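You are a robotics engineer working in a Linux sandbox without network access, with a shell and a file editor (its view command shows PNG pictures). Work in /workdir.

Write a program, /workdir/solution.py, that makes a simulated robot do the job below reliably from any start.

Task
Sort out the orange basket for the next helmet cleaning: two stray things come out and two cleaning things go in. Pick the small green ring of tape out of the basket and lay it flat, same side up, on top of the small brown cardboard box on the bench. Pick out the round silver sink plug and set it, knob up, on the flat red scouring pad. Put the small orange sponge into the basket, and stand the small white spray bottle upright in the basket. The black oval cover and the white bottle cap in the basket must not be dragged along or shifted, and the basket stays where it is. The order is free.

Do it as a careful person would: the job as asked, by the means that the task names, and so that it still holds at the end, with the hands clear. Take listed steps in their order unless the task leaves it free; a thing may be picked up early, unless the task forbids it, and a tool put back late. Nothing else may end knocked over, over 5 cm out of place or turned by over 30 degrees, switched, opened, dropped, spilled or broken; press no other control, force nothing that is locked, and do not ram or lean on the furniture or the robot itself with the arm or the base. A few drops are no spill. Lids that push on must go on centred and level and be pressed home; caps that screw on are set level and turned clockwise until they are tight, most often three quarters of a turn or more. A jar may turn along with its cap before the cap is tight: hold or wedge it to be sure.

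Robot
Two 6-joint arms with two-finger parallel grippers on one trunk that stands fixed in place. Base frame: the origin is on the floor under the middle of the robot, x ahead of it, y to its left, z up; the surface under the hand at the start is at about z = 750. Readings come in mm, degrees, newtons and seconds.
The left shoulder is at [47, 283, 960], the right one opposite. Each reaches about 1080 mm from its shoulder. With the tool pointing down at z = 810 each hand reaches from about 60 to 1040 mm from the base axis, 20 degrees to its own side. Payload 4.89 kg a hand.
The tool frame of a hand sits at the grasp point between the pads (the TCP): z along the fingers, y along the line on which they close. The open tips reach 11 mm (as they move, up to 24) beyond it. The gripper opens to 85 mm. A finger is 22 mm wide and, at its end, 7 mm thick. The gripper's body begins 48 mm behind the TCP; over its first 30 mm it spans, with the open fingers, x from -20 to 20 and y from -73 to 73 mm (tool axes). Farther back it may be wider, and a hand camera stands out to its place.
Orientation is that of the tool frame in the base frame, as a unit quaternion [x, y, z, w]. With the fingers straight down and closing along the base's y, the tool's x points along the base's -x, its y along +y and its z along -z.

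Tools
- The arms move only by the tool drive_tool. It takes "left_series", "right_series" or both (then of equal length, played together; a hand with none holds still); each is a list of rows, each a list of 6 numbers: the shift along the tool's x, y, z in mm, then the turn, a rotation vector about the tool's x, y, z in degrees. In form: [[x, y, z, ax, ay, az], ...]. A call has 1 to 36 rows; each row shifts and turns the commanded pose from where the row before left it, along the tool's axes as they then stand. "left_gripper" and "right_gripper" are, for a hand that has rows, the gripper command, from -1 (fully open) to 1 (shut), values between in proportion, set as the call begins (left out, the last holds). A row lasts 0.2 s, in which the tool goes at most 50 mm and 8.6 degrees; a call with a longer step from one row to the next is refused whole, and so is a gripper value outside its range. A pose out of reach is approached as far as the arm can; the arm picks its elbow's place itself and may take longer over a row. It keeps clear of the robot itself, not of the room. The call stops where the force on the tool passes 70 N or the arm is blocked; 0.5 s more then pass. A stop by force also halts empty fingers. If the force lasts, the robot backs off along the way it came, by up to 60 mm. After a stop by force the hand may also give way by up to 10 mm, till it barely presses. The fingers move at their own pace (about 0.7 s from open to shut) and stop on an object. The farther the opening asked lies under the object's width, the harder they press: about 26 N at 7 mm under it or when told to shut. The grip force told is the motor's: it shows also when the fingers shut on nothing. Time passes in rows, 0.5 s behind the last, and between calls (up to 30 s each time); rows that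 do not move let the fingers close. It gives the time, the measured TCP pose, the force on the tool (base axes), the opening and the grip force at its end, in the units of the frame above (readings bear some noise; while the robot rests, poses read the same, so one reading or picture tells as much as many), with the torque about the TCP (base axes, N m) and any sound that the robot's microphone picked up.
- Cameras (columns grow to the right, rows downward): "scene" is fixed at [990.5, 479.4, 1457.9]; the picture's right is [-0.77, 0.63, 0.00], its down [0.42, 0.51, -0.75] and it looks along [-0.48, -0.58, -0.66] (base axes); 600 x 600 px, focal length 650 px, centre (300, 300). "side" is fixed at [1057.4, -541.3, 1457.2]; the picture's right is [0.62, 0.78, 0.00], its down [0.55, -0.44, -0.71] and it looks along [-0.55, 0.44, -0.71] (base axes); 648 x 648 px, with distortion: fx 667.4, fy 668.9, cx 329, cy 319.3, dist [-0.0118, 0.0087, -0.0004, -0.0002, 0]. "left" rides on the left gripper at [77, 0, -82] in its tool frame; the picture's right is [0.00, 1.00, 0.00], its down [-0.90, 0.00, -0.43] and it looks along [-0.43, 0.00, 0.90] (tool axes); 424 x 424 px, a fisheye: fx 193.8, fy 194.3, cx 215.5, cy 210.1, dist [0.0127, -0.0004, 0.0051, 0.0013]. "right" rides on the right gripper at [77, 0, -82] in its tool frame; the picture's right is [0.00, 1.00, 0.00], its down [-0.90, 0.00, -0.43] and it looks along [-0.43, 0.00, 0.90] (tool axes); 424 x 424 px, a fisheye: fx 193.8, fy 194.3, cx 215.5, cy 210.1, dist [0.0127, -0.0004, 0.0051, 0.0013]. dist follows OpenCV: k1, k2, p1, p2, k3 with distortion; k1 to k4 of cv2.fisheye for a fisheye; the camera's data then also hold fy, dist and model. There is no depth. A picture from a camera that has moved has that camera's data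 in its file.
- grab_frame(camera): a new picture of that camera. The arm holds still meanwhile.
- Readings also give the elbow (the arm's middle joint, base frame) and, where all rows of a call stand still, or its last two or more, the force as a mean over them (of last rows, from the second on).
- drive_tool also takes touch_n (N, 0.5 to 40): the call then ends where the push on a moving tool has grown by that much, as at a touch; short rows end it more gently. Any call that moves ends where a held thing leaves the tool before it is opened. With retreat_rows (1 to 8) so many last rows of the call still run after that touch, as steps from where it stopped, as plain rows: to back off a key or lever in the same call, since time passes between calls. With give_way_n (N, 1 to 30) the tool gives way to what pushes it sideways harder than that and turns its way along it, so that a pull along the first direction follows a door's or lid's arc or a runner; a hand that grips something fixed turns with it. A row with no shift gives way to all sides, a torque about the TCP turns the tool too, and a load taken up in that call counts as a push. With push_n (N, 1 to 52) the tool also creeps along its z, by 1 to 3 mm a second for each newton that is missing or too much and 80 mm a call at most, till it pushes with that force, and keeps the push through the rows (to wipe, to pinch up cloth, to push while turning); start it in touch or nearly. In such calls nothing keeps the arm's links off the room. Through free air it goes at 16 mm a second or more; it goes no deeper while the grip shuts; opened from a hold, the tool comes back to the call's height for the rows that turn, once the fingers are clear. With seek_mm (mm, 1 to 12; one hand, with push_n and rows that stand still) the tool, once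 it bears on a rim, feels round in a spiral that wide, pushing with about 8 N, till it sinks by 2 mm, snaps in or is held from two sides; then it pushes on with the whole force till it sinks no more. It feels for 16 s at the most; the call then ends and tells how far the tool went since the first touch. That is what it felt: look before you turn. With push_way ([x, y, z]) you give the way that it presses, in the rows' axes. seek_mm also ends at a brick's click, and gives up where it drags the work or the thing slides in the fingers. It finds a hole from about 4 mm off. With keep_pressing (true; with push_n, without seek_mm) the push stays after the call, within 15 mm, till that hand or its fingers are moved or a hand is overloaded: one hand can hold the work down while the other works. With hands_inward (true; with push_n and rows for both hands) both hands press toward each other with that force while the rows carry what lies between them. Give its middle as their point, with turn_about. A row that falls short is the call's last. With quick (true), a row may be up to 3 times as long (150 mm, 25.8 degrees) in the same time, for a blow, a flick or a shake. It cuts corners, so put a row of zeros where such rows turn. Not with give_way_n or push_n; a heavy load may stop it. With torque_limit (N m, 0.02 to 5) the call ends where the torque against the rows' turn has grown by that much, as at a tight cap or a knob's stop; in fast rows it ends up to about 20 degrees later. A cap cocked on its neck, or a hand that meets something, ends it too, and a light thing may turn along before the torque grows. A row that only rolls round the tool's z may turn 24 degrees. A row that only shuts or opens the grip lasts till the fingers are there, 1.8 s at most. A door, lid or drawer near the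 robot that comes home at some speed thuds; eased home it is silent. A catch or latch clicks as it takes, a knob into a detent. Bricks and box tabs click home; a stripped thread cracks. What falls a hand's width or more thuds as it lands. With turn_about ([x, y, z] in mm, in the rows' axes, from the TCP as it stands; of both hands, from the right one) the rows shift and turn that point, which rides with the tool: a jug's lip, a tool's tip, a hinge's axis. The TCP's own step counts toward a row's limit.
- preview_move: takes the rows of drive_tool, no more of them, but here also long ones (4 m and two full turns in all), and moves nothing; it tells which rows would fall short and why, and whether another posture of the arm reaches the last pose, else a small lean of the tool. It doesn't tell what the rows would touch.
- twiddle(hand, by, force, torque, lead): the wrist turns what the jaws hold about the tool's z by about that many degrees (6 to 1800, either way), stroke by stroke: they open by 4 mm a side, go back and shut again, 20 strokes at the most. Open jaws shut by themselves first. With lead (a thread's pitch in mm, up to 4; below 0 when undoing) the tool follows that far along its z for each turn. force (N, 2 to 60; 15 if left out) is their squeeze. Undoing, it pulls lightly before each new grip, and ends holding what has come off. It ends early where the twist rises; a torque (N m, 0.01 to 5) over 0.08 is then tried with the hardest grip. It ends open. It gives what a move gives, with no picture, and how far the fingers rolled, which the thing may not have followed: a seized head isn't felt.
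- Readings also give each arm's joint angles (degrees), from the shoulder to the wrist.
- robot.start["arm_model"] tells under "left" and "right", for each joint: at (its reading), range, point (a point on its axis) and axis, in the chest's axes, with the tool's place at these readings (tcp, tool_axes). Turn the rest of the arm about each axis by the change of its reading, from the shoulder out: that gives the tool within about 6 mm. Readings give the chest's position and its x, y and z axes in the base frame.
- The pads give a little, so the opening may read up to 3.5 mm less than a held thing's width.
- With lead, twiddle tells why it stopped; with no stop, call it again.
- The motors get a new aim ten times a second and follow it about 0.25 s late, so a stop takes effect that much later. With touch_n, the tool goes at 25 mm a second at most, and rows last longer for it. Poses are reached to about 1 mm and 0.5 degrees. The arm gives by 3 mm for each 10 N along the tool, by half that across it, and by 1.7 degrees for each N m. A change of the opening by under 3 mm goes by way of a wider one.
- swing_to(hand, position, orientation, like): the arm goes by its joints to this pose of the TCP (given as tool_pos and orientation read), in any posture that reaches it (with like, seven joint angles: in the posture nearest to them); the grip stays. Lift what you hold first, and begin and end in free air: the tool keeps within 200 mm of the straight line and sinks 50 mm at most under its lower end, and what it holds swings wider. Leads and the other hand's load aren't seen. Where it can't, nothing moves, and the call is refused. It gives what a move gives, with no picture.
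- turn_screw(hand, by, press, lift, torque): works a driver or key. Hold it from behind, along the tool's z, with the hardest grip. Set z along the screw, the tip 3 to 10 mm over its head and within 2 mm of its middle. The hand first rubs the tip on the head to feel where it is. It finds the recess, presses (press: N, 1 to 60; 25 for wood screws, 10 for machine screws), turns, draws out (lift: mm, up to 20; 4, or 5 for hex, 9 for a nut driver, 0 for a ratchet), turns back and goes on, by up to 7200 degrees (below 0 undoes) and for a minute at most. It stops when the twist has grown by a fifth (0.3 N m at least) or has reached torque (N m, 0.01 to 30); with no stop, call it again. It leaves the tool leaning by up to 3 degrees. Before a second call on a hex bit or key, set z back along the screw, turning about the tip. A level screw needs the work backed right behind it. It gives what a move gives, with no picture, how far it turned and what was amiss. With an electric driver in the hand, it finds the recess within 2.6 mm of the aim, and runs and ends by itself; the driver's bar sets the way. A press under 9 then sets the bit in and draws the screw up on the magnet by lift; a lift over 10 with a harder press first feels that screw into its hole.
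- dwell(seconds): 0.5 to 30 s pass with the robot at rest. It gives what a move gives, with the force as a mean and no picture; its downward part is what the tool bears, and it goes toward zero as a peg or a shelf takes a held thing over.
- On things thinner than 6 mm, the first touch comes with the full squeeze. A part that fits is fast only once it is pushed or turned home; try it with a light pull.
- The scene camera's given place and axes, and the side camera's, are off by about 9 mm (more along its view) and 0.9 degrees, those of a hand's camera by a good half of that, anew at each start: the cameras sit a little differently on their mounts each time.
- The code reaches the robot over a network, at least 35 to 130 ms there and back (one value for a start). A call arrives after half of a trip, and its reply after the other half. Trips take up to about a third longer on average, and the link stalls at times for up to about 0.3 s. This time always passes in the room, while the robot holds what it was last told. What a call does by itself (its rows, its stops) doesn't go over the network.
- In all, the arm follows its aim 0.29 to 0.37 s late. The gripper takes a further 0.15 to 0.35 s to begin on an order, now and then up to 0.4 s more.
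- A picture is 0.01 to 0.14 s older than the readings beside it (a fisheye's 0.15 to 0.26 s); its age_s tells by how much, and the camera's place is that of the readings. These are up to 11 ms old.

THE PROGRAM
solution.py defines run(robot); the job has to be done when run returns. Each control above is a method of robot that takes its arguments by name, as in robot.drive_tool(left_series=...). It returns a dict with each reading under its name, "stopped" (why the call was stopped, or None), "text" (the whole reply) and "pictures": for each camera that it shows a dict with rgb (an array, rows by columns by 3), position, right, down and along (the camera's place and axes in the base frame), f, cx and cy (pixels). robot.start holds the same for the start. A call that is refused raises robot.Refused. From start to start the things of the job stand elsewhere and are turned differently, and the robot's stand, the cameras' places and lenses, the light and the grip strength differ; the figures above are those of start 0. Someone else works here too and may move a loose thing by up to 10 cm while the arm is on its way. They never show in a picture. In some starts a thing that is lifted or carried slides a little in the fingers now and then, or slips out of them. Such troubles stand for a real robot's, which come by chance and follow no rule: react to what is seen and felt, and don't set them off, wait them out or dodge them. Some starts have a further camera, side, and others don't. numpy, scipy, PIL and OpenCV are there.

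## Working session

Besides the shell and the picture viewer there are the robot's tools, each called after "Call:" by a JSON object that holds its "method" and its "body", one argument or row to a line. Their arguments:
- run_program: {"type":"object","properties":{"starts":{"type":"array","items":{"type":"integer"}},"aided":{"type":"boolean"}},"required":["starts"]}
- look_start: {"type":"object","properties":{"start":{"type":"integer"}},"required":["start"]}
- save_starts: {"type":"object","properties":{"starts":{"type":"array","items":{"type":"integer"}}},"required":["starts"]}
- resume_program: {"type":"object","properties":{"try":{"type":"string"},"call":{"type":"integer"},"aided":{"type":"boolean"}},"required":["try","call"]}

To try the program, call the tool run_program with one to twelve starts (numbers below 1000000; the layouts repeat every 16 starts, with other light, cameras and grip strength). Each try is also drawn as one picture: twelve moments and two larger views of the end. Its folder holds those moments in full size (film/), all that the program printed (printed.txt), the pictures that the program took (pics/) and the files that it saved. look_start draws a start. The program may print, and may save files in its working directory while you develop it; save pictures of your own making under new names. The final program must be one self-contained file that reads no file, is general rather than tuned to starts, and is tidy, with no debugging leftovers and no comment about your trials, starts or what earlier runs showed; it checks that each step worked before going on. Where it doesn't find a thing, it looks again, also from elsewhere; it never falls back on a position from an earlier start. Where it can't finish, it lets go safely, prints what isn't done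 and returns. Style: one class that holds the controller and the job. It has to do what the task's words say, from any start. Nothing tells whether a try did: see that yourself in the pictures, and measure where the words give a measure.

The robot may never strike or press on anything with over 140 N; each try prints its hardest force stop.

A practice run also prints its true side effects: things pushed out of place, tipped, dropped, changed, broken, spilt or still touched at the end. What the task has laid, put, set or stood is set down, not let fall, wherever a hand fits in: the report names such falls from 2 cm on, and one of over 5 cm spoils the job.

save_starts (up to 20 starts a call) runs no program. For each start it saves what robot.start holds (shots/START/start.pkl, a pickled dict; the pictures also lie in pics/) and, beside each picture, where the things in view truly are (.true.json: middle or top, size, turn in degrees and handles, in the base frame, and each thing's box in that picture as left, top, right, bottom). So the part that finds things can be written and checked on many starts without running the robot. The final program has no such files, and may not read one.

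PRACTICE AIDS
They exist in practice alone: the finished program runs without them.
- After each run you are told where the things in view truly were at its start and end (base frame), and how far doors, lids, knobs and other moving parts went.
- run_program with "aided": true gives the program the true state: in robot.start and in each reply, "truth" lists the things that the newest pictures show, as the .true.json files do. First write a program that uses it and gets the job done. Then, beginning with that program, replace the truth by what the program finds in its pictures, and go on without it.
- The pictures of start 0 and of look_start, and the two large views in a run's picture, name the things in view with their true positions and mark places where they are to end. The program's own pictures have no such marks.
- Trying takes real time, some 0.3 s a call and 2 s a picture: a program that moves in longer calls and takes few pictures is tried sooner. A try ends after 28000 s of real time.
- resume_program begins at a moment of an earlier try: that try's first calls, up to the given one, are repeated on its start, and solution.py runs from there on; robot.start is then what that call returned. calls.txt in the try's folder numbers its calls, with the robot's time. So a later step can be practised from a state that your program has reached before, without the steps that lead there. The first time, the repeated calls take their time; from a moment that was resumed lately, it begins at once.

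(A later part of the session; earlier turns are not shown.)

```bash
cd /workdir; wc -l dev/*.py; cat dev/build.sh; cat dev/p_head.py dev/p_geom.py
```

```text
    39 dev/base.py
    22 dev/cam.py
    28 dev/col.py
   848 dev/core.py
    23 dev/g.py
    74 dev/mock.py
    11 dev/mont.py
   122 dev/p_geom.py
    78 dev/p_head.py
   157 dev/p_job.py
   234 dev/p_move.py
   257 dev/p_see.py
    13 dev/t1.py
    24 dev/t2.py
    19 dev/t3.py
    34 dev/th.py
    44 dev/tp.py
     7 dev/truth.py
    49 dev/wrap.py
  2083 total
#!/bin/sh
cd /workdir/dev; cat p_head.py p_geom.py p_see.py p_move.py p_job.py > core.py
if [ "$1" = final ]; then cp core.py ../solution.py; else cat core.py wrap.py > ../solution.py; fi
python3 -m py_compile ../solution.py; rm -rf ../__pycache__
"""Sort out the orange basket: tape onto the box, plug onto the pad, sponge and bottle in.

Lengths are in mm and angles in degrees, in the robot's base frame unless a name says otherwise.
"""
from types import SimpleNamespace as Record

import cv2
import numpy as np
from scipy.optimize import least_squares
from scipy.spatial.transform import Rotation

BENCH_Z = 750.0
BENCH_AREA = ((300.0, 960.0), (-660.0, 660.0))
UP = np.array([0.0, 0.0, 1.0])

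# A thing is a stack of rounded blocks: half length, half width, corner radius, bottom, top
# and, where the block narrows downward, by how much.
SHAPES = {
    "basket": [(142.6, 100, 20, 122, 128), (149, 34, 12, 124, 127), (133, 91, 8, 0, 122, 14)],
    "tape": [(31, 31, 31, 0, 19)],
    "plug": [(33.5, 33.5, 33.5, 0, 3), (10, 10, 10, 3, 27)],
    "cap": [(14, 14, 14, 0, 18)],
    "cover": [(29, 20, 20, 0, 8), (41, 11, 11, 0, 8)],
    "box": [(42.5, 30, 1, 0, 40)],
    "pad": [(74.3, 49.3, 3, 0, 9)],
    "sponge": [(23.4, 17.5, 7, 2, 23)],
    "bottle": [(18.5, 18.5, 18.5, 2, 100), (12.3, 12.3, 12.3, 100, 128), (7, 7, 7, 128, 152)],
}
BASKET_FLOOR = (117, 75, 4)      # inner half length, half width, height
BASKET_MOUTH = (130, 88, 130)
TAPE_HOLE_RADIUS = 19
HELMET_RADIUS = 130
HELMET_CENTRE_Z = BENCH_Z + 128

# Hue range in degrees and saturation range of the coloured things.
COLOURS = {
    "basket": ((6, 31), (0.42, 1.2)),
    "sponge": ((18, 34), (0.62, 1.2)),
    "pad": ((-14, 7), (0.42, 1.2)),
    "box": ((27, 46), (0.22, 0.62)),
    "tape": ((75, 170), (0.18, 1.2)),
}

# How a thing is held: its width between the pads for each way round, the play of the open
# fingers, and the heights over its foot of the grip point and of the lowest finger corner.
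GRIPS = {
    "tape": Record(widths=(62,), play=14, height=10, lowest=3),
    "plug": Record(widths=(20,), play=18, height=19, lowest=10),
    "sponge": Record(widths=(35, 47), play=18, height=12, lowest=3),
    "bottle": Record(widths=(24.5,), play=24, height=119, lowest=108),
}
TARGETS = {"tape": "box", "plug": "pad", "sponge": "basket", "bottle": "basket"}

SIDE = {"left": 1, "right": -1}
FULL_GAP = 85.2
CAMERA_IN_TOOL = np.array([77.0, 0.0, -82.0])
WRIST_BACK, WRIST_LINK, WRIST_OFFSET = 242, 100, 134
ARM_REACH = 800                  # from the shoulder to the end of the forearm
ROLL_LIMIT = 160
HIGH_Z = BENCH_Z + 380           # TCP height that clears everything on the bench
LEANS = (0, -10, 10, -18, 18, -26, 26, -34, 34)


class BasketSorter:
    """The controller of both arms and the job that they do."""

    def __init__(self, robot):
        self.robot = robot
        self.reading = robot.start
        self.things = {}
        self.helmet = None
        self.held = None
        self.grey = {}
        self.mount = {hand: np.zeros(6) for hand in SIDE}
        self.attitude = {hand: (self._heading(-self._tool(hand).rot), 0.0) for hand in SIDE}
        self.shoulder = {hand: np.add(robot.start["chest position"], robot.start["arm_model"][hand]["point"][0])
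                         for hand in SIDE}

    # ------------------------------------------------------------------ geometry

    @staticmethod
    def _turn(axis, degrees):
        return Rotation.from_rotvec(np.radians(degrees) * np.asarray(axis, float)).as_matrix()

    @staticmethod
    def _ramp(value, zero, one):
        return np.clip((value - zero) / (one - zero), 0.0, 1.0)

    @classmethod
    def _thing(cls, name, pos, yaw=0.0):
        return Record(name=name, pos=np.array(pos, float), rot=cls._turn(UP, yaw))

    @staticmethod
    def _heading(rot):
        return np.degrees(np.arctan2(rot[1, 0], rot[0, 0]))

    @staticmethod
    def _outside(points, half_length, half_width, radius):
        """Signed distance in the plane from a rounded rectangle about the origin."""
        x = np.abs(points[..., 0]) - half_length + radius
        y = np.abs(points[..., 1]) - half_width + radius
        return np.hypot(np.maximum(x, 0), np.maximum(y, 0)) + np.minimum(np.maximum(x, y), 0) - radius

    @staticmethod
    def _corners(block):
        """Points on the lower and upper rim of a rounded block."""
        half_length, half_width, radius, bottom, top, taper = (*block, 0)[:6]
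        angle = np.radians(np.arange(5, 360, 10))
        x = radius * np.cos(angle) + np.sign(np.cos(angle)) * (half_length - radius)
        y = radius * np.sin(angle) + np.sign(np.sin(angle)) * (half_width - radius)
        return np.vstack([np.c_[x - inset * np.sign(x), y - inset * np.sign(y), np.full_like(x, z)]
                          for z, inset in ((bottom, taper), (top, 0))])

    @staticmethod
    def _polyline(corners, spacing):
        """Evenly spaced points along a chain of corners."""
        corners = np.asarray(corners, float)
        along = np.r_[0, np.cumsum(np.linalg.norm(np.diff(corners, axis=0), axis=1))]
        stops = np.linspace(0, along[-1], int(along[-1] / spacing) + 2)
        return np.column_stack([np.interp(stops, along, column) for column in corners.T])

    @staticmethod
    def _tip(gap):
        """How far the finger tips reach beyond the TCP at this opening."""
        return np.sqrt(57.0 ** 2 - (gap / 2 - 5.8) ** 2) - 32.7

    @classmethod
    def _finger_parts(cls, gap):
        """Convex parts of the fingers and the palm, as corner points in the tool frame."""
        tip, pad = cls._tip(gap), gap / 2
        profiles = [
            (11, [(pad, tip), (pad + 7, tip), (pad + 14, tip - 7), (pad + 14, tip - 37), (pad, tip - 37)]),
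            (20, [(pad, tip - 37), (pad + 27, tip - 43), (63 + 0.11 * gap, -58 - 0.15 * gap),
                  (63 + 0.06 * gap, -68 - 0.27 * gap), (0, -95), (0, -48)]),
        ]
        return [np.array([[(x, side * y, z) for y, z in profile] for x in (-half, half)])
                for half, profile in profiles for side in (-1, 1)]

    @classmethod
    def _hand_points(cls, gap):
        """Points on the surface of the fingers, the gripper's body and its cameras, in the tool frame."""
        faces = [face for part in cls._finger_parts(gap) for face in (*part, part.mean(axis=0))]
        faces += [[(x, y, z) for x, z in profile] for profile, half in (
            ([(-27, -82), (-54, -82), (-54, -121), (-27, -121)], 17),
            ([(38, -118), (65, -92), (88, -81), (99, -104), (76, -116)], 14)) for y in (-half, 0, half)]
        ring = np.radians(np.arange(0, 360, 20))
        body = [np.c_[40 * np.cos(ring), 40 * np.sin(ring), np.full(len(ring), z)] for z in range(-98, -200, -16)]
        return np.vstack([cls._polyline([*face, face[0]], 10) for face in faces] + body)

    @classmethod
    def _orientation(cls, yaw, lean):
        """Tool axes with the fingers down, leant about their closing line, then turned about the vertical."""
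        return cls._turn(UP, yaw) @ np.diag([-1.0, 1.0, -1.0]) @ cls._turn((0, 1, 0), lean)

    def _distance(self, thing, points):
        """Signed distance of points from a thing."""
        local = (points - thing.pos) @ thing.rot
        z = local[..., 2]
        if thing.name == "basket":
            length, width = (np.interp(z, (BASKET_FLOOR[2], BASKET_MOUTH[2] - 8), (BASKET_FLOOR[i], BASKET_MOUTH[i]))
                             for i in (0, 1))
            rim = np.minimum(*(self._outside(local, *block[:3]) for block in SHAPES["basket"][:2]))
            slabs = [(np.maximum(rim, -self._outside(local, length, width, 10)), z - BASKET_MOUTH[2])]
        else:
            slabs = [(self._outside(local, *block[:3]), np.maximum(z - block[4], block[3] - z))
                     for block in SHAPES[thing.name]]
        return np.min([np.hypot(np.maximum(across, 0), np.maximum(upward, 0))
                       + np.minimum(np.maximum(across, upward), 0) for across, upward in slabs], axis=0)

    def _clearance(self, points, ignore=()):
        """Distance of points from the nearest known obstacle."""
        room = np.full(points.shape[:-1], 100.0)
        for thing in self.things.values():
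            if thing.name not in ignore:
                near = np.all(np.abs(points - thing.pos) < np.add(SHAPES[thing.name][0][0], [100, 100, 250]), axis=-1)
                room[near] = np.minimum(room[near], self._distance(thing, points[near]))
        if self.helmet is not None:
            offset = points - self.helmet
            offset[..., 2] = np.maximum(offset[..., 2], 0)
            room = np.minimum(room, np.linalg.norm(offset, axis=-1) - HELMET_RADIUS)
        return room

    def _support(self, name, xy):
        """Height of whatever a thing of this name would rest on at these places."""
        height = np.full(np.shape(xy)[:-1], BENCH_Z)
        if name in ("basket", "pad", "box"):
            return height
        for base in ("pad", "box", "basket"):
            if base in self.things:
                block = SHAPES[base][0]
                top = BASKET_FLOOR[2] if base == "basket" else block[4]
                inside = self._outside(self._local(base, xy), *block[:3]) < 0
                height = np.where(inside, BENCH_Z + top, height)
        return height

    def _local(self, name, points):
        """Places in the plane, seen from a known thing's own axes."""
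        thing = self.things[name]
        return (np.asarray(points)[..., :2] - thing.pos[:2]) @ thing.rot[:2, :2]
```

```bash
cd /workdir; cat dev/p_see.py
```

```text
    # ------------------------------------------------------------------ pictures

    def _develop(self, hand, picture, tool, gap):
        """Prepare a hand camera's picture: colour balance, brightness and the usable area."""
        rgb = picture["rgb"].astype(np.float32) / 255
        view = Record(hand=hand, picture=picture, tints={},
                      axes=np.column_stack([picture[k] for k in ("right", "down", "along")]))
        rows, columns = np.indices(rgb.shape[:2])
        usable = (np.hypot(columns - picture["cx"], rows - picture["cy"]) < 1.07 * picture["f"])
        own = np.zeros(rgb.shape[:2], np.uint8)
        for part in self._finger_parts(gap):
            edges = np.vstack([self._polyline(np.vstack([face, face[:1]]), 10) for face in part])
            pixels = self._project(view, tool.pos + edges @ tool.rot.T)
            cv2.fillConvexPoly(own, cv2.convexHull(pixels.round().astype(np.int32)), 1)
        usable &= cv2.dilate(own, np.ones((5, 5), np.uint8)) == 0
        view.usable = usable.astype(np.float32)
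        if hand not in self.grey:
            high, low = rgb.max(axis=2), rgb.min(axis=2)
            greys = rgb[usable & (high > 0.1) & (high < 0.92) & (high - low < 0.28 * high)]
            level = greys.mean(axis=1, keepdims=True)
            self.grey[hand] = np.median(greys / level, axis=0) * np.percentile(level, 35)
        view.rgb = cv2.GaussianBlur(rgb / self.grey[hand], (0, 0), 0.7).astype(np.float32)
        return view

    def _tint(self, view, name):
        """For each pixel, how well its colour suits the named thing (0 to 1)."""
        if name not in view.tints:
            hue, saturation, value = cv2.split(cv2.cvtColor(view.rgb, cv2.COLOR_RGB2HSV))
            hue = (hue + 60) % 360 - 60
            ramp = self._ramp
            if name in COLOURS:
                (hue0, hue1), (low, high) = COLOURS[name]
                tint = (ramp(hue, hue0 - 2, hue0 + 2) * ramp(hue, hue1 + 2, hue1 - 2) * ramp(value, 0.3, 0.6)
                        * ramp(saturation, low - 0.06, low + 0.06) * ramp(saturation, high + 0.06, high - 0.06))
            elif name == "cover":
                tint = ramp(saturation, 0.55, 0.35) * ramp(value, 1.8, 1.3)
            elif name == "cap":
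                tint = ramp(saturation, 0.4, 0.25) * ramp(value, 1.4, 2.4)
            elif name == "plug":
                tint = (ramp(saturation, 0.72, 0.4) * (0.6 * ramp(value, 0.5, 0.9) + 0.4 * ramp(value, 1.1, 1.9))
                        * (1 - self._tint(view, "tape")))
            else:
                tint = ramp(saturation, 0.55, 0.35) * ramp(np.log(value + 1e-3), -0.1, 0.9)
            view.tints[name] = tint.astype(np.float32)
        return view.tints[name]

    def _camera(self, view):
        """Place and axes of a view's camera, corrected for how it sits on its mount."""
        error = self.mount[view.hand]
        return view.picture["position"] + view.axes @ error[:3], view.axes @ self._turn(error[3:], 1.0)

    def _project(self, view, points):
        picture = view.picture
        place, axes = self._camera(view)
        ray = (points - place) @ axes
        off_axis = np.hypot(ray[..., 0], ray[..., 1]) + 1e-9
        angle = np.arctan2(off_axis, ray[..., 2])
        bend = np.polyval([*picture["dist"][::-1], 1.0], np.minimum(angle, 1.3) ** 2)
        scale = (angle * bend / off_axis)[..., None] * [picture["f"], picture["fy"]]
        return ray[..., :2] * scale + [picture["cx"], picture["cy"]]

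    @staticmethod
    def _sample(image, pixels):
        """Image values at a two-dimensional array of pixel places."""
        return cv2.remap(image, pixels.astype(np.float32), None, cv2.INTER_LINEAR)

    def _behind_basket(self, view, points):
        """Which points a wall of the basket hides from this view."""
        if "basket" not in self.things:
            return np.zeros(points.shape[:-1], bool)
        place = self._camera(view)[0]
        rim = SHAPES["basket"][0][:3]
        share = np.clip((BENCH_Z + BASKET_MOUTH[2] - points[..., 2:]) / (place[2] - points[..., 2:]), 0, 1)
        start = self._local("basket", points)
        end = self._local("basket", points + share * (place - points))
        through_wall = self._outside(end, *BASKET_MOUTH[:2], 10) > 0
        past_rim = np.min([self._outside(start + part * (end - start), *rim) for part in (0.33, 0.66, 1)], axis=0) < 0
        return np.where(self._outside(start, *BASKET_MOUTH[:2], 10) < 0, through_wall, past_rim) & (share[..., 0] > 0)

    def _hidden(self, view, points, name):
        """Which points of the named thing lie behind another known thing."""
        sight = self._camera(view)[0] - points
        sight /= np.linalg.norm(sight, axis=1, keepdims=True)
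        rays = points[:, None] + np.arange(6.0, 200, 5)[:, None] * sight[:, None]
        hidden = np.zeros(len(points), bool)
        for other in self.things.values():
            if other.name == "basket" != name:
                hidden |= self._behind_basket(view, points)
            elif other.name != name and other.name in GRIPS:
                hidden |= self._distance(other, rays).min(axis=1) < 1.5
        return hidden

    # ------------------------------------------------------------------ finding things

    def _candidates(self, name, views, area, count):
        """The likeliest poses of a thing: its cross-sections matched against the rectified views."""
        cell = 6.0 if name == "basket" else 3.0
        margin = SHAPES[name][0][0] + 15
        xs, ys = (np.arange(low - margin, high + margin, cell) for low, high in area)
        grid = np.stack(np.meshgrid(xs, ys, indexing="ij"), axis=-1)
        floor = self._support(name, grid)
        first = SHAPES[name][0]
        sections = [(block, block[4]) for block in SHAPES[name][:1]]
        if name == "bottle":
            sections = [(first, 35), (first, 90), (SHAPES[name][1], 120), (SHAPES[name][2], 148)]
        yaws = [0] if first[0] == first[1] else range(0, 180, 12)
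        span = np.arange(-int(margin / cell) - 6, int(margin / cell) + 7) * cell
        stencil = np.stack(np.meshgrid(span, span, indexing="ij"), axis=-1)
        scores = np.zeros((len(yaws), *floor.shape), np.float32)
        for block, height in sections:
            points = np.dstack([grid, floor + height])
            seen, tint = np.zeros((2, *floor.shape), np.float32)
            for view in views:
                pixels = self._project(view, points)
                weight = self._sample(view.usable, pixels)
                if name != "basket":
                    weight[self._behind_basket(view, points)] = 0
                weight *= (400 / np.linalg.norm(points - view.picture["position"], axis=-1)) ** 2
                seen += weight
                tint += weight * self._sample(self._tint(view, name), pixels)
            known = (seen > 0.02).astype(np.float32)
            tint = known * tint / np.maximum(seen, 0.02)
            for score, yaw in zip(scores, yaws):
                distance = self._outside(stencil @ self._turn(UP, yaw)[:2, :2], *block[:3])
                depth = {"basket": 14, "tape": first[0] - TAPE_HOLE_RADIUS}.get(name, np.inf)
                for sign, band in ((1, (distance < 0) & (distance > -depth)), (-1, (distance > 2) & (distance < 14))):
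                    kernel = (band / band.sum()).astype(np.float32)
                    cover = np.maximum(cv2.filter2D(known, -1, kernel), 0.5)
                    score += sign * cv2.filter2D(tint, -1, kernel) / cover / len(sections)
        best = scores.max(axis=0)
        for axis, (low, high) in enumerate(area):
            best[(grid[..., axis] < low) | (grid[..., axis] > high)] = 0
        found = []
        while len(found) < count and best.max() > 0.12:
            at = np.unravel_index(best.argmax(), best.shape)
            found.append(self._thing(name, [*grid[at], floor[at]], yaws[scores[(slice(None), *at)].argmax()]))
            best[np.linalg.norm(grid - grid[at], axis=-1) < 30] = 0
        return found

    def _outline(self, thing, view):
        """Points on a thing's silhouette (in its own axes) and the outward normals in the picture."""
        eye = (self._camera(view)[0] - thing.pos) @ thing.rot
        blocks = [self._corners(block) for block in SHAPES[thing.name]]
        ahead = np.vstack(blocks).mean(axis=0) - eye
        facing = Rotation.align_vectors([ahead], [UP])[0].as_matrix()

        def flatten(points):
            ray = (points - eye) @ facing
            return (1000 * ray[:, :2] / ray[:, 2:]).astype(np.float32)

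        loops = [block[cv2.convexHull(flatten(block), returnPoints=False)[:, 0]] for block in blocks]
        spacing = max(2.5, SHAPES[thing.name][0][0] / 18)
        points, normals = [], []
        for loop in loops:
            line = self._polyline(np.vstack([loop, loop[:1]]), spacing)[:-1]
            pixels = self._project(view, thing.pos + line @ thing.rot.T)
            normal = (np.roll(pixels, -1, axis=0) - np.roll(pixels, 1, axis=0)) @ [[0, -1], [1, 0]]
            normal *= np.sign(np.sum(normal * (pixels - pixels.mean(axis=0))))
            free = np.ones(len(line), bool)
            for other in loops:
                if other is not loop:
                    polygon = flatten(other)
                    free &= [cv2.pointPolygonTest(polygon, tuple(map(float, p)), False) < 0 for p in flatten(line)]
            points.append(line[free])
            normals.append(normal[free] / (np.linalg.norm(normal[free], axis=1, keepdims=True) + 1e-9))
        return np.vstack(points), np.vstack(normals)

    def _edges(self, thing, view, reach):
        """Match the silhouette to edges of the thing's colour within so many pixels."""
        points, normals = self._outline(thing, view)
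        world = thing.pos + points @ thing.rot.T
        pixels = self._project(view, world)
        offsets = np.arange(-reach, reach + 0.1, 0.25)

        def profile(image, outward):
            return self._sample(image, pixels[:, None] + (offsets + outward)[:, None] * normals[:, None])

        visible = profile(view.usable, 0)[:, np.abs(offsets) <= 3].min(axis=1) > 0.99
        visible &= ~self._hidden(view, world, thing.name)
        tint = self._tint(view, thing.name)
        step = np.minimum(profile(tint, -1.25), profile(tint, -3)) - profile(tint, 1.25)
        # The plug mirrors its surroundings, so its brightness edges do not mark its outline.
        slope = step if thing.name == "plug" else np.linalg.norm(profile(view.rgb, -1) - profile(view.rgb, 1), axis=2)
        rough = (step * np.exp(-0.3 * (offsets / reach) ** 2)).argmax(axis=1)
        slope = slope * (np.abs(offsets - offsets[rough, None]) <= 1.5)
        weight = np.maximum(slope - 0.75 * slope.max(axis=1, keepdims=True), 0) + 1e-9
        shift = weight @ offsets / weight.sum(axis=1)
        good = visible & (step[np.arange(len(step)), rough] > 0.2)
        pixels = pixels + shift[:, None] * normals
        return Record(thing=thing, view=view, points=points[good], normals=normals[good], pixels=pixels[good],
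                      close=np.sum(np.abs(shift[good]) < 1.6), visible=visible.sum(), total=len(points))

    def _fit(self, things, views, mount_of=None, reaches=(7, 4, 2.5)):
        """Slide and turn things on their supports until their silhouettes lie on the edges.

        With mount_of, the way that hand's camera sits on its mount is solved for as well.
        """
        for reach in reaches:
            matches = [self._edges(thing, view, reach) for thing in things for view in views]
            before = [(thing.pos, thing.rot) for thing in things]

            def misfit(change):
                for thing, (pos, rot), (x, y, yaw) in zip(things, before, change[6:].reshape(-1, 3)):
                    thing.pos, thing.rot = pos + [x, y, 0], self._turn(UP, yaw) @ rot
                if mount_of:
                    self.mount[mount_of] = change[:6].copy()
                errors = [np.sum((self._project(m.view, m.thing.pos + m.points @ m.thing.rot.T) - m.pixels)
                                 * m.normals, axis=1) for m in matches]
                return np.concatenate([*errors, change[:6] * [0.1, 0.1, 0.1, 1, 1, 1], 0.05 * change[6:]])

            start = np.r_[self.mount[mount_of] if mount_of else np.zeros(6), np.zeros(3 * len(things))]
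            misfit(least_squares(misfit, start, loss="cauchy", f_scale=reach / 4, max_nfev=15).x)

    def _agreement(self, thing, views):
        """Share of the visible silhouette that lies on an edge; little counts for less."""
        matches = [self._edges(thing, view, 2.5) for view in views]
        visible = sum(match.visible for match in matches)
        return sum(match.close for match in matches) / max(visible, 0.5 * matches[0].total)

    def _detect(self, name, views, near=None, radius=130, least=0.5):
        """Find a thing in these views, near a place or anywhere on the bench; None if it is not there."""
        area = BENCH_AREA if near is None else [(c - radius, c + radius) for c in near[:2]]
        best, best_agreement = None, least
        for thing in self._candidates(name, views, area, 4):
            self._fit([thing], views)
            agreement = self._agreement(thing, views)
            if agreement > best_agreement:
                best, best_agreement = thing, agreement
            if agreement > 0.85:
                break
        return best

    def _detect_helmet(self, views):
        """Middle of the dark helmet's shell: the ball that is darker inside its outline than outside."""
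        grid = np.stack(np.meshgrid(*(np.arange(low, high, 8.0) for low, high in BENCH_AREA)), axis=-1).reshape(-1, 2)
        centres = np.c_[grid, np.full(len(grid), HELMET_CENTRE_Z)][:, None]
        angle = np.radians(np.arange(0, 360, 7.5))[:, None]
        total, count = np.zeros((2, len(grid)))
        for view in views:
            sight = self._camera(view)[0] - centres
            distance = np.linalg.norm(sight, axis=-1, keepdims=True)
            sight /= distance
            across = np.cross(sight, [1.0, 0.0, 0.0])
            across /= np.linalg.norm(across, axis=-1, keepdims=True)
            rise = np.minimum(HELMET_RADIUS / distance, 0.95)
            outward = rise * sight + np.sqrt(1 - rise ** 2) * (across * np.cos(angle)
                                                               + np.cross(sight, across) * np.sin(angle))
            rings = [self._project(view, centres + outward * (HELMET_RADIUS + step)) for step in (-22, -10, 10, 22)]
            levels = [self._sample(np.log(view.rgb.max(axis=2) + 0.05), ring) for ring in rings]
            inner, outer = np.mean(levels[:2], axis=0), np.mean(levels[2:], axis=0)
            seen = self._sample(view.usable, rings[0]) * self._sample(view.usable, rings[-1]) * (outward[..., 2] > -0.3)
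            seen *= ~self._behind_basket(view, centres + outward * HELMET_RADIUS)
            total += np.sum(seen * np.clip(outer - inner, -0.4, 0.4 * (inner < 0.15)), axis=1)
            count += seen.sum(axis=1)
        score = total / (count + 20)
        return centres[score.argmax(), 0] if score.max() > 0.08 else None
```

```bash
cd /workdir; cat dev/p_move.py dev/p_job.py dev/wrap.py
```

```text
    # ------------------------------------------------------------------ moving

    def _tool(self, hand):
        return Record(pos=np.array(self.reading[f"{hand}_tool_pos"], float),
                      rot=Rotation.from_quat(self.reading[f"{hand}_orientation"]).as_matrix())

    def _gap(self, hand):
        return self.reading[f"{hand}_finger_gap"]

    def _drive(self, hand, rows, **options):
        """One call of the arm; keeps track of a held thing and tells whether the call was cut short."""
        self.reading = self.robot.drive_tool(**{f"{hand}_series": np.asarray(rows, float).tolist()}, **options)
        if self.held:
            tool, thing = self._tool(self.held.hand), self.things[self.held.name]
            thing.pos, thing.rot = tool.pos + tool.rot @ self.held.pos, tool.rot @ self.held.rot
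            if self._gap(self.held.hand) < 0.6 * self.held.width:
                self.held = None
                raise RuntimeError(f"the {thing.name} slipped out of the fingers")
        return bool(self.reading["stopped"])

    def _set_gap(self, hand, gap):
        self._drive(hand, np.zeros((6, 6)), **{f"{hand}_gripper": float(np.clip(1 - 2 * gap / FULL_GAP, -1, 1))})

    def _move(self, hand, pos, attitude=None, step=45.0, touch=None):
        """Go straight to a pose, at most step mm a row. With touch (N), tell whether something was met."""
        tool = self._tool(hand)
        begin = np.array(self.attitude[hand])
        turn = np.zeros(2) if attitude is None else attitude - begin
        rows = max(np.linalg.norm(pos - tool.pos) / step, np.linalg.norm(turn) / 7.5, 1)
        if touch:
            shares = np.linspace(0, 1, int(np.ceil(rows)) + 1)[1:]
        else:
            shares = (1 - np.cos(np.linspace(0, np.pi, int(np.ceil(rows * np.pi / 2)) + 1)[1:])) / 2
        start = tool.pos
        for batch in np.array_split(shares, -(-len(shares) // 35)):
            tool, series = self._tool(hand), []
            for share in batch:
                ahead = Record(pos=start + share * (pos - start), rot=self._orientation(*(begin + share * turn)))
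                series.append([*(ahead.pos - tool.pos) @ tool.rot,
                               *Rotation.from_matrix(tool.rot.T @ ahead.rot).as_rotvec(degrees=True)])
                tool = ahead
            try:
                stopped = self._drive(hand, [*series, np.zeros(6)], **({"touch_n": touch} if touch else {}))
            finally:
                self._note_attitude(hand, begin[0] + batch.mean() * turn[0])
            if stopped and touch:
                return True
            if stopped:
                raise RuntimeError(f"the {hand} arm was stopped: {self.reading['stopped']}")
        self.attitude[hand] = tuple(begin + turn)
        return False

    def _note_attitude(self, hand, rough_yaw):
        """Read yaw and lean off the tool, keeping count of whole turns."""
        rot = self._tool(hand).rot
        yaw = np.degrees(np.arctan2(-rot[0, 1], rot[1, 1]))
        self.attitude[hand] = (rough_yaw + (yaw - rough_yaw + 180) % 360 - 180, np.degrees(np.arcsin(rot[2, 0])))

    def _settle(self, hand, pos):
        """Take out what a longer move has left of its error."""
        for _ in range(3):
            if np.linalg.norm(self._tool(hand).pos - pos) > 1.0:
                self._move(hand, pos)

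    def _rise(self, hand, z):
        pos = self._tool(hand).pos
        if pos[2] < z - 2:
            self._move(hand, np.array([pos[0], pos[1], z]), step=30)

    def _arm(self, hand, pos, rot):
        """For TCP poses: the arm's heading, whether it reaches them, and points along its wrist and forearm."""
        shoulder, side = self.shoulder[hand], SIDE[hand]
        wrist = pos - WRIST_BACK * rot[..., 2]
        x, y = np.moveaxis((wrist - shoulder)[..., :2], -1, 0)
        heading = np.arctan2(y, x) + side * np.arcsin(np.minimum(WRIST_OFFSET / np.hypot(x, y), 1))
        across = np.stack([-np.sin(heading), np.cos(heading), np.zeros_like(heading)], axis=-1)
        link = np.cross(rot[..., 2], across)
        knuckle = wrist - WRIST_LINK * link / np.linalg.norm(link, axis=-1, keepdims=True)
        forearm = knuckle + side * WRIST_OFFSET * across
        stretch = np.linalg.norm(forearm - shoulder, axis=-1)
        joints = [wrist, knuckle, (knuckle + forearm) / 2] + [forearm + s * (shoulder - forearm) for s in (0, 0.15, 0.3)]
        return np.degrees(heading), (stretch < ARM_REACH) & (stretch > 200), np.stack(joints, axis=-2)

    def _room(self, hand, pos, rot, points, ignore):
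        """For TCP poses: the least clearance of these tool points and of the arm; very low if out of reach."""
        _, reached, joints = self._arm(hand, pos, rot)
        room = self._clearance(pos[:, None] + points @ np.swapaxes(rot, 1, 2), ignore).min(axis=1)
        return np.where(reached, np.minimum(room, self._clearance(joints, ignore).min(axis=1) - 60), -1000)

    def _travel(self, hand, pos, attitude):
        """Go to a pose: up, across at the lowest height that clears everything, and down."""
        other = next(name for name in SIDE if name != hand)
        if np.linalg.norm(self._tool(other).pos - self._rest(other)) > 20 > np.linalg.norm(self._tool(hand).pos - self._rest(hand)):
            self._park(other)
        start, begin = self._tool(hand).pos, np.array(self.attitude[hand])
        points, ignore = self._hand_points(self._gap(hand)), ()
        if self.held:
            corners = np.vstack([self._corners(block) for block in SHAPES[self.held.name]])
            points, ignore = np.vstack([points, self.held.pos + corners @ self.held.rot.T]), (self.held.name,)
        shares = np.linspace(0, 1, 30)
        rots = np.array([self._orientation(*(begin + share * (attitude - begin))) for share in shares])
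        line = start + shares[:, None] * (pos - start)
        floors = np.arange(min(start[2], pos[2]), max(HIGH_Z + 60, start[2] + 1), 20)
        paths = [np.linspace(*([*end[:2], max(end[2], floor)] for end in line[[0, -1]]), len(shares)) for floor in floors]
        rooms = [min(self._room(hand, path, rots, points, ignore).min(), 25) for path in paths]
        path = paths[int(np.argmax(rooms))]
        if max(rooms) < 3:
            raise RuntimeError(f"no free way for the {hand} hand")
        self._rise(hand, path[0, 2])
        self._move(hand, path[-1], attitude, step=35 if self.held else 45)
        if path[-1, 2] > pos[2] + 2:
            self._move(hand, pos, step=30)

    def _rest(self, hand):
        return np.array([340.0, self.shoulder[hand][1] + SIDE[hand] * 120, HIGH_Z])

    def _park(self, hand):
        if np.linalg.norm(self._tool(hand).pos - self._rest(hand)) > 20:
            self._travel(hand, self._rest(hand), (0.0, 0.0))

    # ------------------------------------------------------------------ looking

    def _look(self, hand):
        picture = self.robot.grab_frame(camera=hand)["pictures"][hand]
        return self._develop(hand, picture, self._tool(hand), self._gap(hand))

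    def _look_from(self, hand, xy, height, roll=0.0):
        """A picture with the camera so high over a place on the bench, or as near to that as is safe."""
        if self._gap(hand) < FULL_GAP - 5 and not self.held:
            self._set_gap(hand, FULL_GAP)
        eye = np.array([xy[0], xy[1], BENCH_Z + height])
        inward = np.append(self.shoulder[hand][:2] - eye[:2], 0)
        inward /= np.linalg.norm(inward)
        yaw = float(self._arm(hand, eye, self._orientation(0, 0))[0]) + roll
        rot = self._orientation(yaw, 0)
        shifts = np.array([back * inward + up * UP for back in range(0, 400, 20) for up in range(0, 200, 25)])
        places = eye - rot @ CAMERA_IN_TOOL + shifts
        rots = np.broadcast_to(rot, (len(places), 3, 3))
        free = self._room(hand, places, rots, self._hand_points(FULL_GAP), ()) > 30
        free &= self._arm(hand, places + 30 * UP, rots)[1]
        if not free.any():
            raise RuntimeError(f"the {hand} hand has no place to look from")
        self._travel(hand, places[free][np.linalg.norm(shifts[free], axis=1).argmin()], (yaw, 0.0))
        return self._look(hand)

    def _sweep(self, hand):
        """Places from which one hand's camera sees the bench, its own half first."""
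        return [(x, SIDE[hand] * y) for x, y in ((600, 320), (450, 120), (720, 80), (450, 480), (560, -100))]

    def _survey(self):
        """Find the basket and the helmet, calibrate both hand cameras, and note where all else stands."""
        for hand in SIDE:
            self._rise(hand, HIGH_Z)
        views = {}
        for hand in SIDE:
            self._move(hand, np.array([*np.add(self._sweep(hand)[0], [CAMERA_IN_TOOL[0], 0]), HIGH_Z]), (0.0, 0.0))
            views[hand] = self._look(hand)
        self._move("right", self._rest("right"))
        self._find_basket(list(views.values()))
        self.helmet = self._detect_helmet([views["left"]])
        if self.helmet is not None:
            closer = self._look_from("left", self.helmet[:2] - [HELMET_RADIUS + 60, 0], 460)
            self.helmet = self._detect_helmet([views["left"], closer])
        for hand in SIDE:
            self._calibrate(hand)
        for name in ("box", "pad", "sponge", "bottle"):
            thing = self._detect(name, list(views.values()))
            if thing:
                self.things[name] = thing

    def _find_basket(self, views):
        for xy in self._sweep("left")[1:]:
            found = self._candidates("basket", views, BENCH_AREA, 1)
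            if found:
                self.things["basket"] = found[0]
                return
            views = [self._look_from("left", xy, 460)]
        raise RuntimeError("the basket was not found")

    def _calibrate(self, hand):
        """Solve for the camera's seat on its mount from views of the basket with the hand turned three ways."""
        for _ in range(3):
            centre = self.things["basket"].pos
            views = [self._look_from(hand, centre, 370, roll) for roll in (-115, 0, 115)]
            self._find_basket(views[-1:])
            marks = [self.things["basket"]]
            marks += filter(None, (self._detect(name, views[-1:], marks[0].pos) for name in ("tape", "cap")))
            self._fit(marks, views, hand, (12, 7, 4, 2.5, 2.5))
            if all(self._agreement(mark, [view]) > 0.7 for mark in marks for view in views):
                marks += filter(None, (self._detect(name, views, marks[0].pos) for name in ("plug", "cover")))
                self.things.update((mark.name, mark) for mark in marks)
                return
            self.mount[hand] = np.zeros(6)
        raise RuntimeError(f"the {hand} camera could not be calibrated")

    def _refresh(self, view, needed=()):
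        """Hold what is known against a new view; tell whether anything has moved or a needed thing is gone."""
        changed = False
        for name in SHAPES:
            known = self.things.get(name)
            if known is None or self.held and name == self.held.name:
                continue
            match = self._edges(known, view, 2.5)
            far = np.linalg.norm((known.pos - view.picture["position"])[:2]) > 300
            if far or match.visible < 0.3 * match.total or match.close > 0.5 * match.visible:
                continue
            found = self._detect(name, [view], known.pos, least=0.5 if name in needed else 0.75)
            if found:
                self.things[name] = found
                changed |= np.linalg.norm(found.pos - known.pos) > 4 or name in ("basket", "box", "sponge")
            elif name in needed:
                changed = True
        return changed

    def _locate(self, hand, name):
        """Find a thing from straight above, looking first where it last was and then all over the bench."""
        known = self.things.get(name)
        height = 400 if name == "bottle" else 370 if name == "basket" else 280
        plan = [(xy, 460, None) for xy in self._sweep(hand)]
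        if known is not None:
            plan = [(known.pos[:2] + shift, height, known.pos) for shift in ((0, 0), (-60, 50), (30, -70))] + plan
        for xy, eye_height, near in plan:
            view = self._look_from(hand, xy, eye_height)
            self._refresh(view)
            thing = self._detect(name, [view], near, 160)
            if thing and (near is None or np.linalg.norm(thing.pos[:2] - xy) > 40):
                view = self._look_from(hand, thing.pos, height)
                thing = self._detect(name, [view], thing.pos, 50)
            if thing:
                self.things[name] = thing
                self._refresh(view)
                return thing
        raise RuntimeError(f"the {name} was not found")

    # ------------------------------------------------------------------ planning

    def _poses(self, hand, foot, yaws, lean, offset, gap, name):
        """Rate the hand poses that put a thing's foot (offset in the tool frame) at a place."""
        rots = np.array([self._orientation(yaw, lean) for yaw in yaws])
        places = foot - rots @ offset
        heading = self._arm(hand, places, rots)[0]
        roll = (yaws - heading + 180) % 360 - 180
        room = self._room(hand, places, rots, self._hand_points(gap), (name, "pad"))
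        usable = (np.abs(roll) < ROLL_LIMIT) & self._arm(hand, places + self._hover(name) * UP, rots)[1]
        room = np.where(usable, room, -1000)
        return [Record(pos=place, attitude=(yaw, lean), room=free, merit=min(free, 22) - 0.015 * abs(turn))
                for place, yaw, free, turn in zip(places, heading + roll, room, roll)]

    @staticmethod
    def _hover(name):
        """How far over its resting pose the hand waits to look."""
        return 150.0

    def _spots(self, name):
        """Places where a thing may be set down, each with the room that the thing has there."""
        target = self.things[TARGETS[name]]
        if target.name != "basket":
            return [(np.array([*target.pos[:2], BENCH_Z + SHAPES[target.name][0][4]]), 22.0)]
        grid = np.array([(x, y, BASKET_FLOOR[2]) for x in range(-100, 101, 5) for y in range(-55, 56, 5)], float)
        places = target.pos + grid @ target.rot.T
        half_length, half_width, radius = SHAPES[name][0][:3]
        size = np.hypot(half_length - radius, half_width - radius) + radius
        room = self._clearance(places + 5 * UP, (name,)) - size
        spots = []
        while len(spots) < 5 and room.max() > 4:
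            best = room.argmax()
            spots.append((places[best], room[best]))
            room[np.linalg.norm(places - places[best], axis=1) < 25] = -1
        return spots

    def _plan_set_down(self, hand, name, lean, offset, gap):
        """The roomiest pose in which a thing that is held like this stands on its target."""
        yaws = self._heading(self.things[TARGETS[name]].rot) + np.arange(0, 360, 15)
        best = Record(room=-1000, merit=-1000)
        for spot, room in self._spots(name):
            for pose in self._poses(hand, spot, yaws, lean, offset, gap, name):
                pose.merit = min(pose.merit, room) + 0.05 * room
                best = max(best, pose, key=lambda option: option.merit)
        return best

    def _plan_grip(self, hand, name):
        """The grip that leaves the most room both where the thing is and where it is to go."""
        thing, grip = self.things[name], GRIPS[name]
        best = Record(room=-1000, merit=-1000)
        for lean in LEANS:
            for way, width in enumerate(grip.widths):
                if best.merit >= 22 - 0.15 * abs(lean):
                    return best
                if len(grip.widths) > 1:
                    yaws = self._heading(thing.rot) + 90 * way + np.array([0, 180])
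                else:
                    yaws = self._heading(self.things["basket"].rot) + np.arange(0, 360, 10)
                sine, cosine = np.sin(np.radians(lean)), np.cos(np.radians(lean))
                inset = (grip.height - grip.lowest - 11 * abs(sine)) / cosine
                offset = np.array([0, 0, self._tip(width) - inset]) + grip.height * np.array([-sine, 0, cosine])
                gap = width + grip.play
                pose = max(self._poses(hand, thing.pos, yaws, lean, offset, gap, name), key=lambda option: option.merit)
                if pose.merit - 0.15 * abs(lean) > best.merit:
                    end = self._plan_set_down(hand, name, lean, offset, gap)
                    pose.merit = min(pose.merit, end.merit) - 0.15 * abs(lean)
                    pose.room, pose.width, pose.gap = min(pose.room, end.room), width, gap
                    best = max(best, pose, key=lambda option: option.merit)
        return best

    # ------------------------------------------------------------------ picking and placing

    def _approach(self, hand, name, plan, needed):
        """Bring the hand close over a planned pose, planning anew whenever a picture shows a change."""
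        for _ in range(5):
            goal = plan()
            if goal.room < 2:
                raise RuntimeError(f"there is no room for the hand with the {name}")
            hover = goal.pos + self._hover(name) * UP
            self._travel(hand, hover, goal.attitude)
            if not self.held:
                self._set_gap(hand, goal.gap)
            self._settle(hand, hover)
            if not self._refresh(self._look(hand), [needed]):
                met = self._move(hand, goal.pos + 35 * UP, step=10, touch=6)
                if not met and not self._refresh(self._look(hand), [needed]):
                    self._settle(hand, goal.pos + 35 * UP)
                    return goal
                self._rise(hand, hover[2])
            self._locate(hand, needed)
        raise RuntimeError(f"the hand did not get to the {needed}")

    def _pick(self, hand, name):
        goal = self._approach(hand, name, lambda: self._plan_grip(hand, name), name)
        if self._move(hand, goal.pos, step=4, touch=5) and self._tool(hand).pos[2] > goal.pos[2] + 3:
            raise RuntimeError(f"the fingers met something over the {name}")
        self._set_gap(hand, 0)
        if not 0.6 * goal.width < self._gap(hand) < goal.width + 5:
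            self._set_gap(hand, goal.gap)
            raise RuntimeError(f"the fingers did not close on the {name}")
        tool, thing = self._tool(hand), self.things[name]
        self.held = Record(name=name, hand=hand, width=self._gap(hand), gap=goal.gap,
                           pos=(thing.pos - tool.pos) @ tool.rot * [1, 0, 1], rot=tool.rot.T @ thing.rot)
        self._move(hand, tool.pos + 25 * UP, step=8)
        self._rise(hand, tool.pos[2] + self._hover(name))

    def _set_down(self, hand):
        held = self.held
        goal = self._approach(
            hand, held.name, lambda: self._plan_set_down(hand, held.name, self.attitude[hand][1], held.pos, held.gap),
            TARGETS[held.name])
        if not (self._move(hand, goal.pos + 8 * UP, step=4, touch=3) or self._move(hand, goal.pos - 10 * UP, step=1, touch=3)):
            raise RuntimeError(f"the {held.name} found nothing to rest on")
        self.held = None
        self._set_gap(hand, held.gap)
        self._move(hand, goal.pos + 30 * UP, step=8)
        self._rise(hand, goal.pos[2] + self._hover(held.name))

    def _in_place(self, name):
        """Whether a thing, as last seen, rests where the job wants it."""
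        if name not in self.things or TARGETS[name] not in self.things:
            return False
        offset = self._local(TARGETS[name], self.things[name].pos)
        if TARGETS[name] == "basket":
            return self._outside(offset, *BASKET_FLOOR[:2], 10) < 0
        return np.linalg.norm(offset) < (6 if name == "tape" else 14)

    def _transfer(self, hand, name):
        """Bring one thing to its place, and try again until a picture shows it there."""
        for attempt in range(6):
            try:
                if TARGETS[name] not in self.things:
                    self._locate(hand, TARGETS[name])
                self._locate(hand, name)
                if self._in_place(name):
                    return True
                self._pick(hand, name)
                self._set_down(hand)
            except RuntimeError as trouble:
                print(f"Trouble with the {name}: {trouble}.")
                self._rise(hand, HIGH_Z - 150)
        return False

    def run(self):
        self._survey()
        for name in ("tape", "plug"):
            self._transfer("right", name)
        order = ["sponge", "bottle"]
        if "sponge" in self.things and self._plan_grip("left", "sponge").room < 10:
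            order.reverse()
        for name in order:
            self._transfer("left", name)
        self._park("left")


def run(robot):
    BasketSorter(robot).run()


# ---- development wrapper
import pickle as _pk, time as _time, traceback as _tb
_NM={'insulating tape':'tape','plug':'plug','yellow oil bottle cap':'cap','spare pivot cover':'cover','pivot kit box':'box','scouring pad':'pad','orange applicator sponge':'sponge','small white spray bottle':'bottle','orange basket':'basket'}
class Dev(BasketSorter):
    def __init__(s, robot):
        s.f=open('dev.txt','w'); s.views=[]; s.truth={}; s.n=0
        g=robot.grab_frame
        class R:
            start=robot.start; Refused=robot.Refused
            def drive_tool(_,**k):
                s.n+=1; r=robot.drive_tool(**k); h='left' if 'left_series' in k else 'right'
                s.log('  drive',h[0],len(k[h+'_series']),{a:round(b,2) for a,b in k.items() if 'series' not in a},r[h+'_tool_pos'],'gap',r[h+'_finger_gap'],r[h+'_grip_force'],'F',r[h+'_contact_force'],r['stopped'] or '',*[l for l in r['text'].split('\n') if 'sound' in l or 'heard' in l])
                return r
            def grab_frame(_,**k):
                s.n+=1; r=g(**k); s.now={_NM[t['name']]:t for t in r.get('truth',[]) if t['name'] in _NM}
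                for n,t in s.now.items():
                    o=s.truth.get(n)
                    if o and np.linalg.norm(np.subtract(o['centre'],t['centre']))>1.8 and not (s.held and s.held.name==n): s.log('TRUTH moved',n,o['centre'],'->',t['centre'],'tilt',t.get('tilt'))
                    if s.held and s.held.name==n:
                        T=s._tool(s.held.hand); s.log('TRUTH in hand',n,np.round((t['centre']-T.pos)@T.rot,1),'tilt',t.get('tilt'))
                s.truth.update(s.now); return r
        super().__init__(R())
    def log(s,*a): print(s.n,s.reading['clock'] if hasattr(s,'reading') else 0,*a,file=s.f,flush=True)
    def err(s,t):
        if t is None: return None
        return (np.round(t.pos,1).tolist(),round(s._heading(t.rot)),'err',np.round(t.pos[:2]-s.truth[t.name]['centre'][:2],1).tolist() if t.name in s.truth else '')
    def _look(s,hand):
        import copy
        v=super()._look(hand)
        s.views.append(dict(n=s.n,hand=hand,picture=v.picture,tool=s._tool(hand),gap=s._gap(hand),truth=s.now,things=copy.deepcopy(s.things),held=copy.deepcopy(s.held),mount=copy.deepcopy(s.mount),grey=copy.deepcopy(s.grey)))
        s.log('look',len(s.views)-1,hand,np.round(v.picture['position'])); return v
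    def _detect(s,name,views,*a,**k):
        t=super()._detect(name,views,*a,**k); s.log('detect',name,s.err(t),t and round(s._agreement(t,views),2)); return t
    def _detect_helmet(s,v):
        h=super()._detect_helmet(v); s.log('helmet',h); return h
    def _calibrate(s,h): super()._calibrate(h); s.log('mount',h,np.round(s.mount[h],1))
    def _approach(s,hand,name,plan,*a):
        def p():
            t0=_time.process_time(); g=plan(); s.log('PLAN',name,{k:np.round(v,1).tolist() for k,v in vars(g).items()},round(_time.process_time()-t0,1)); return g
        return super()._approach(hand,name,p,*a)
    def _transfer(s,*a):
        s.log('TRANSFER',a); r=super()._transfer(*a); s.log('DONE',a,r); return r
def run(robot):
    d=Dev(robot)
    try: d.run()
    except Exception: print(_tb.format_exc()[-900:])
    _pk.dump(d.views,open('views.pkl','wb'))
```

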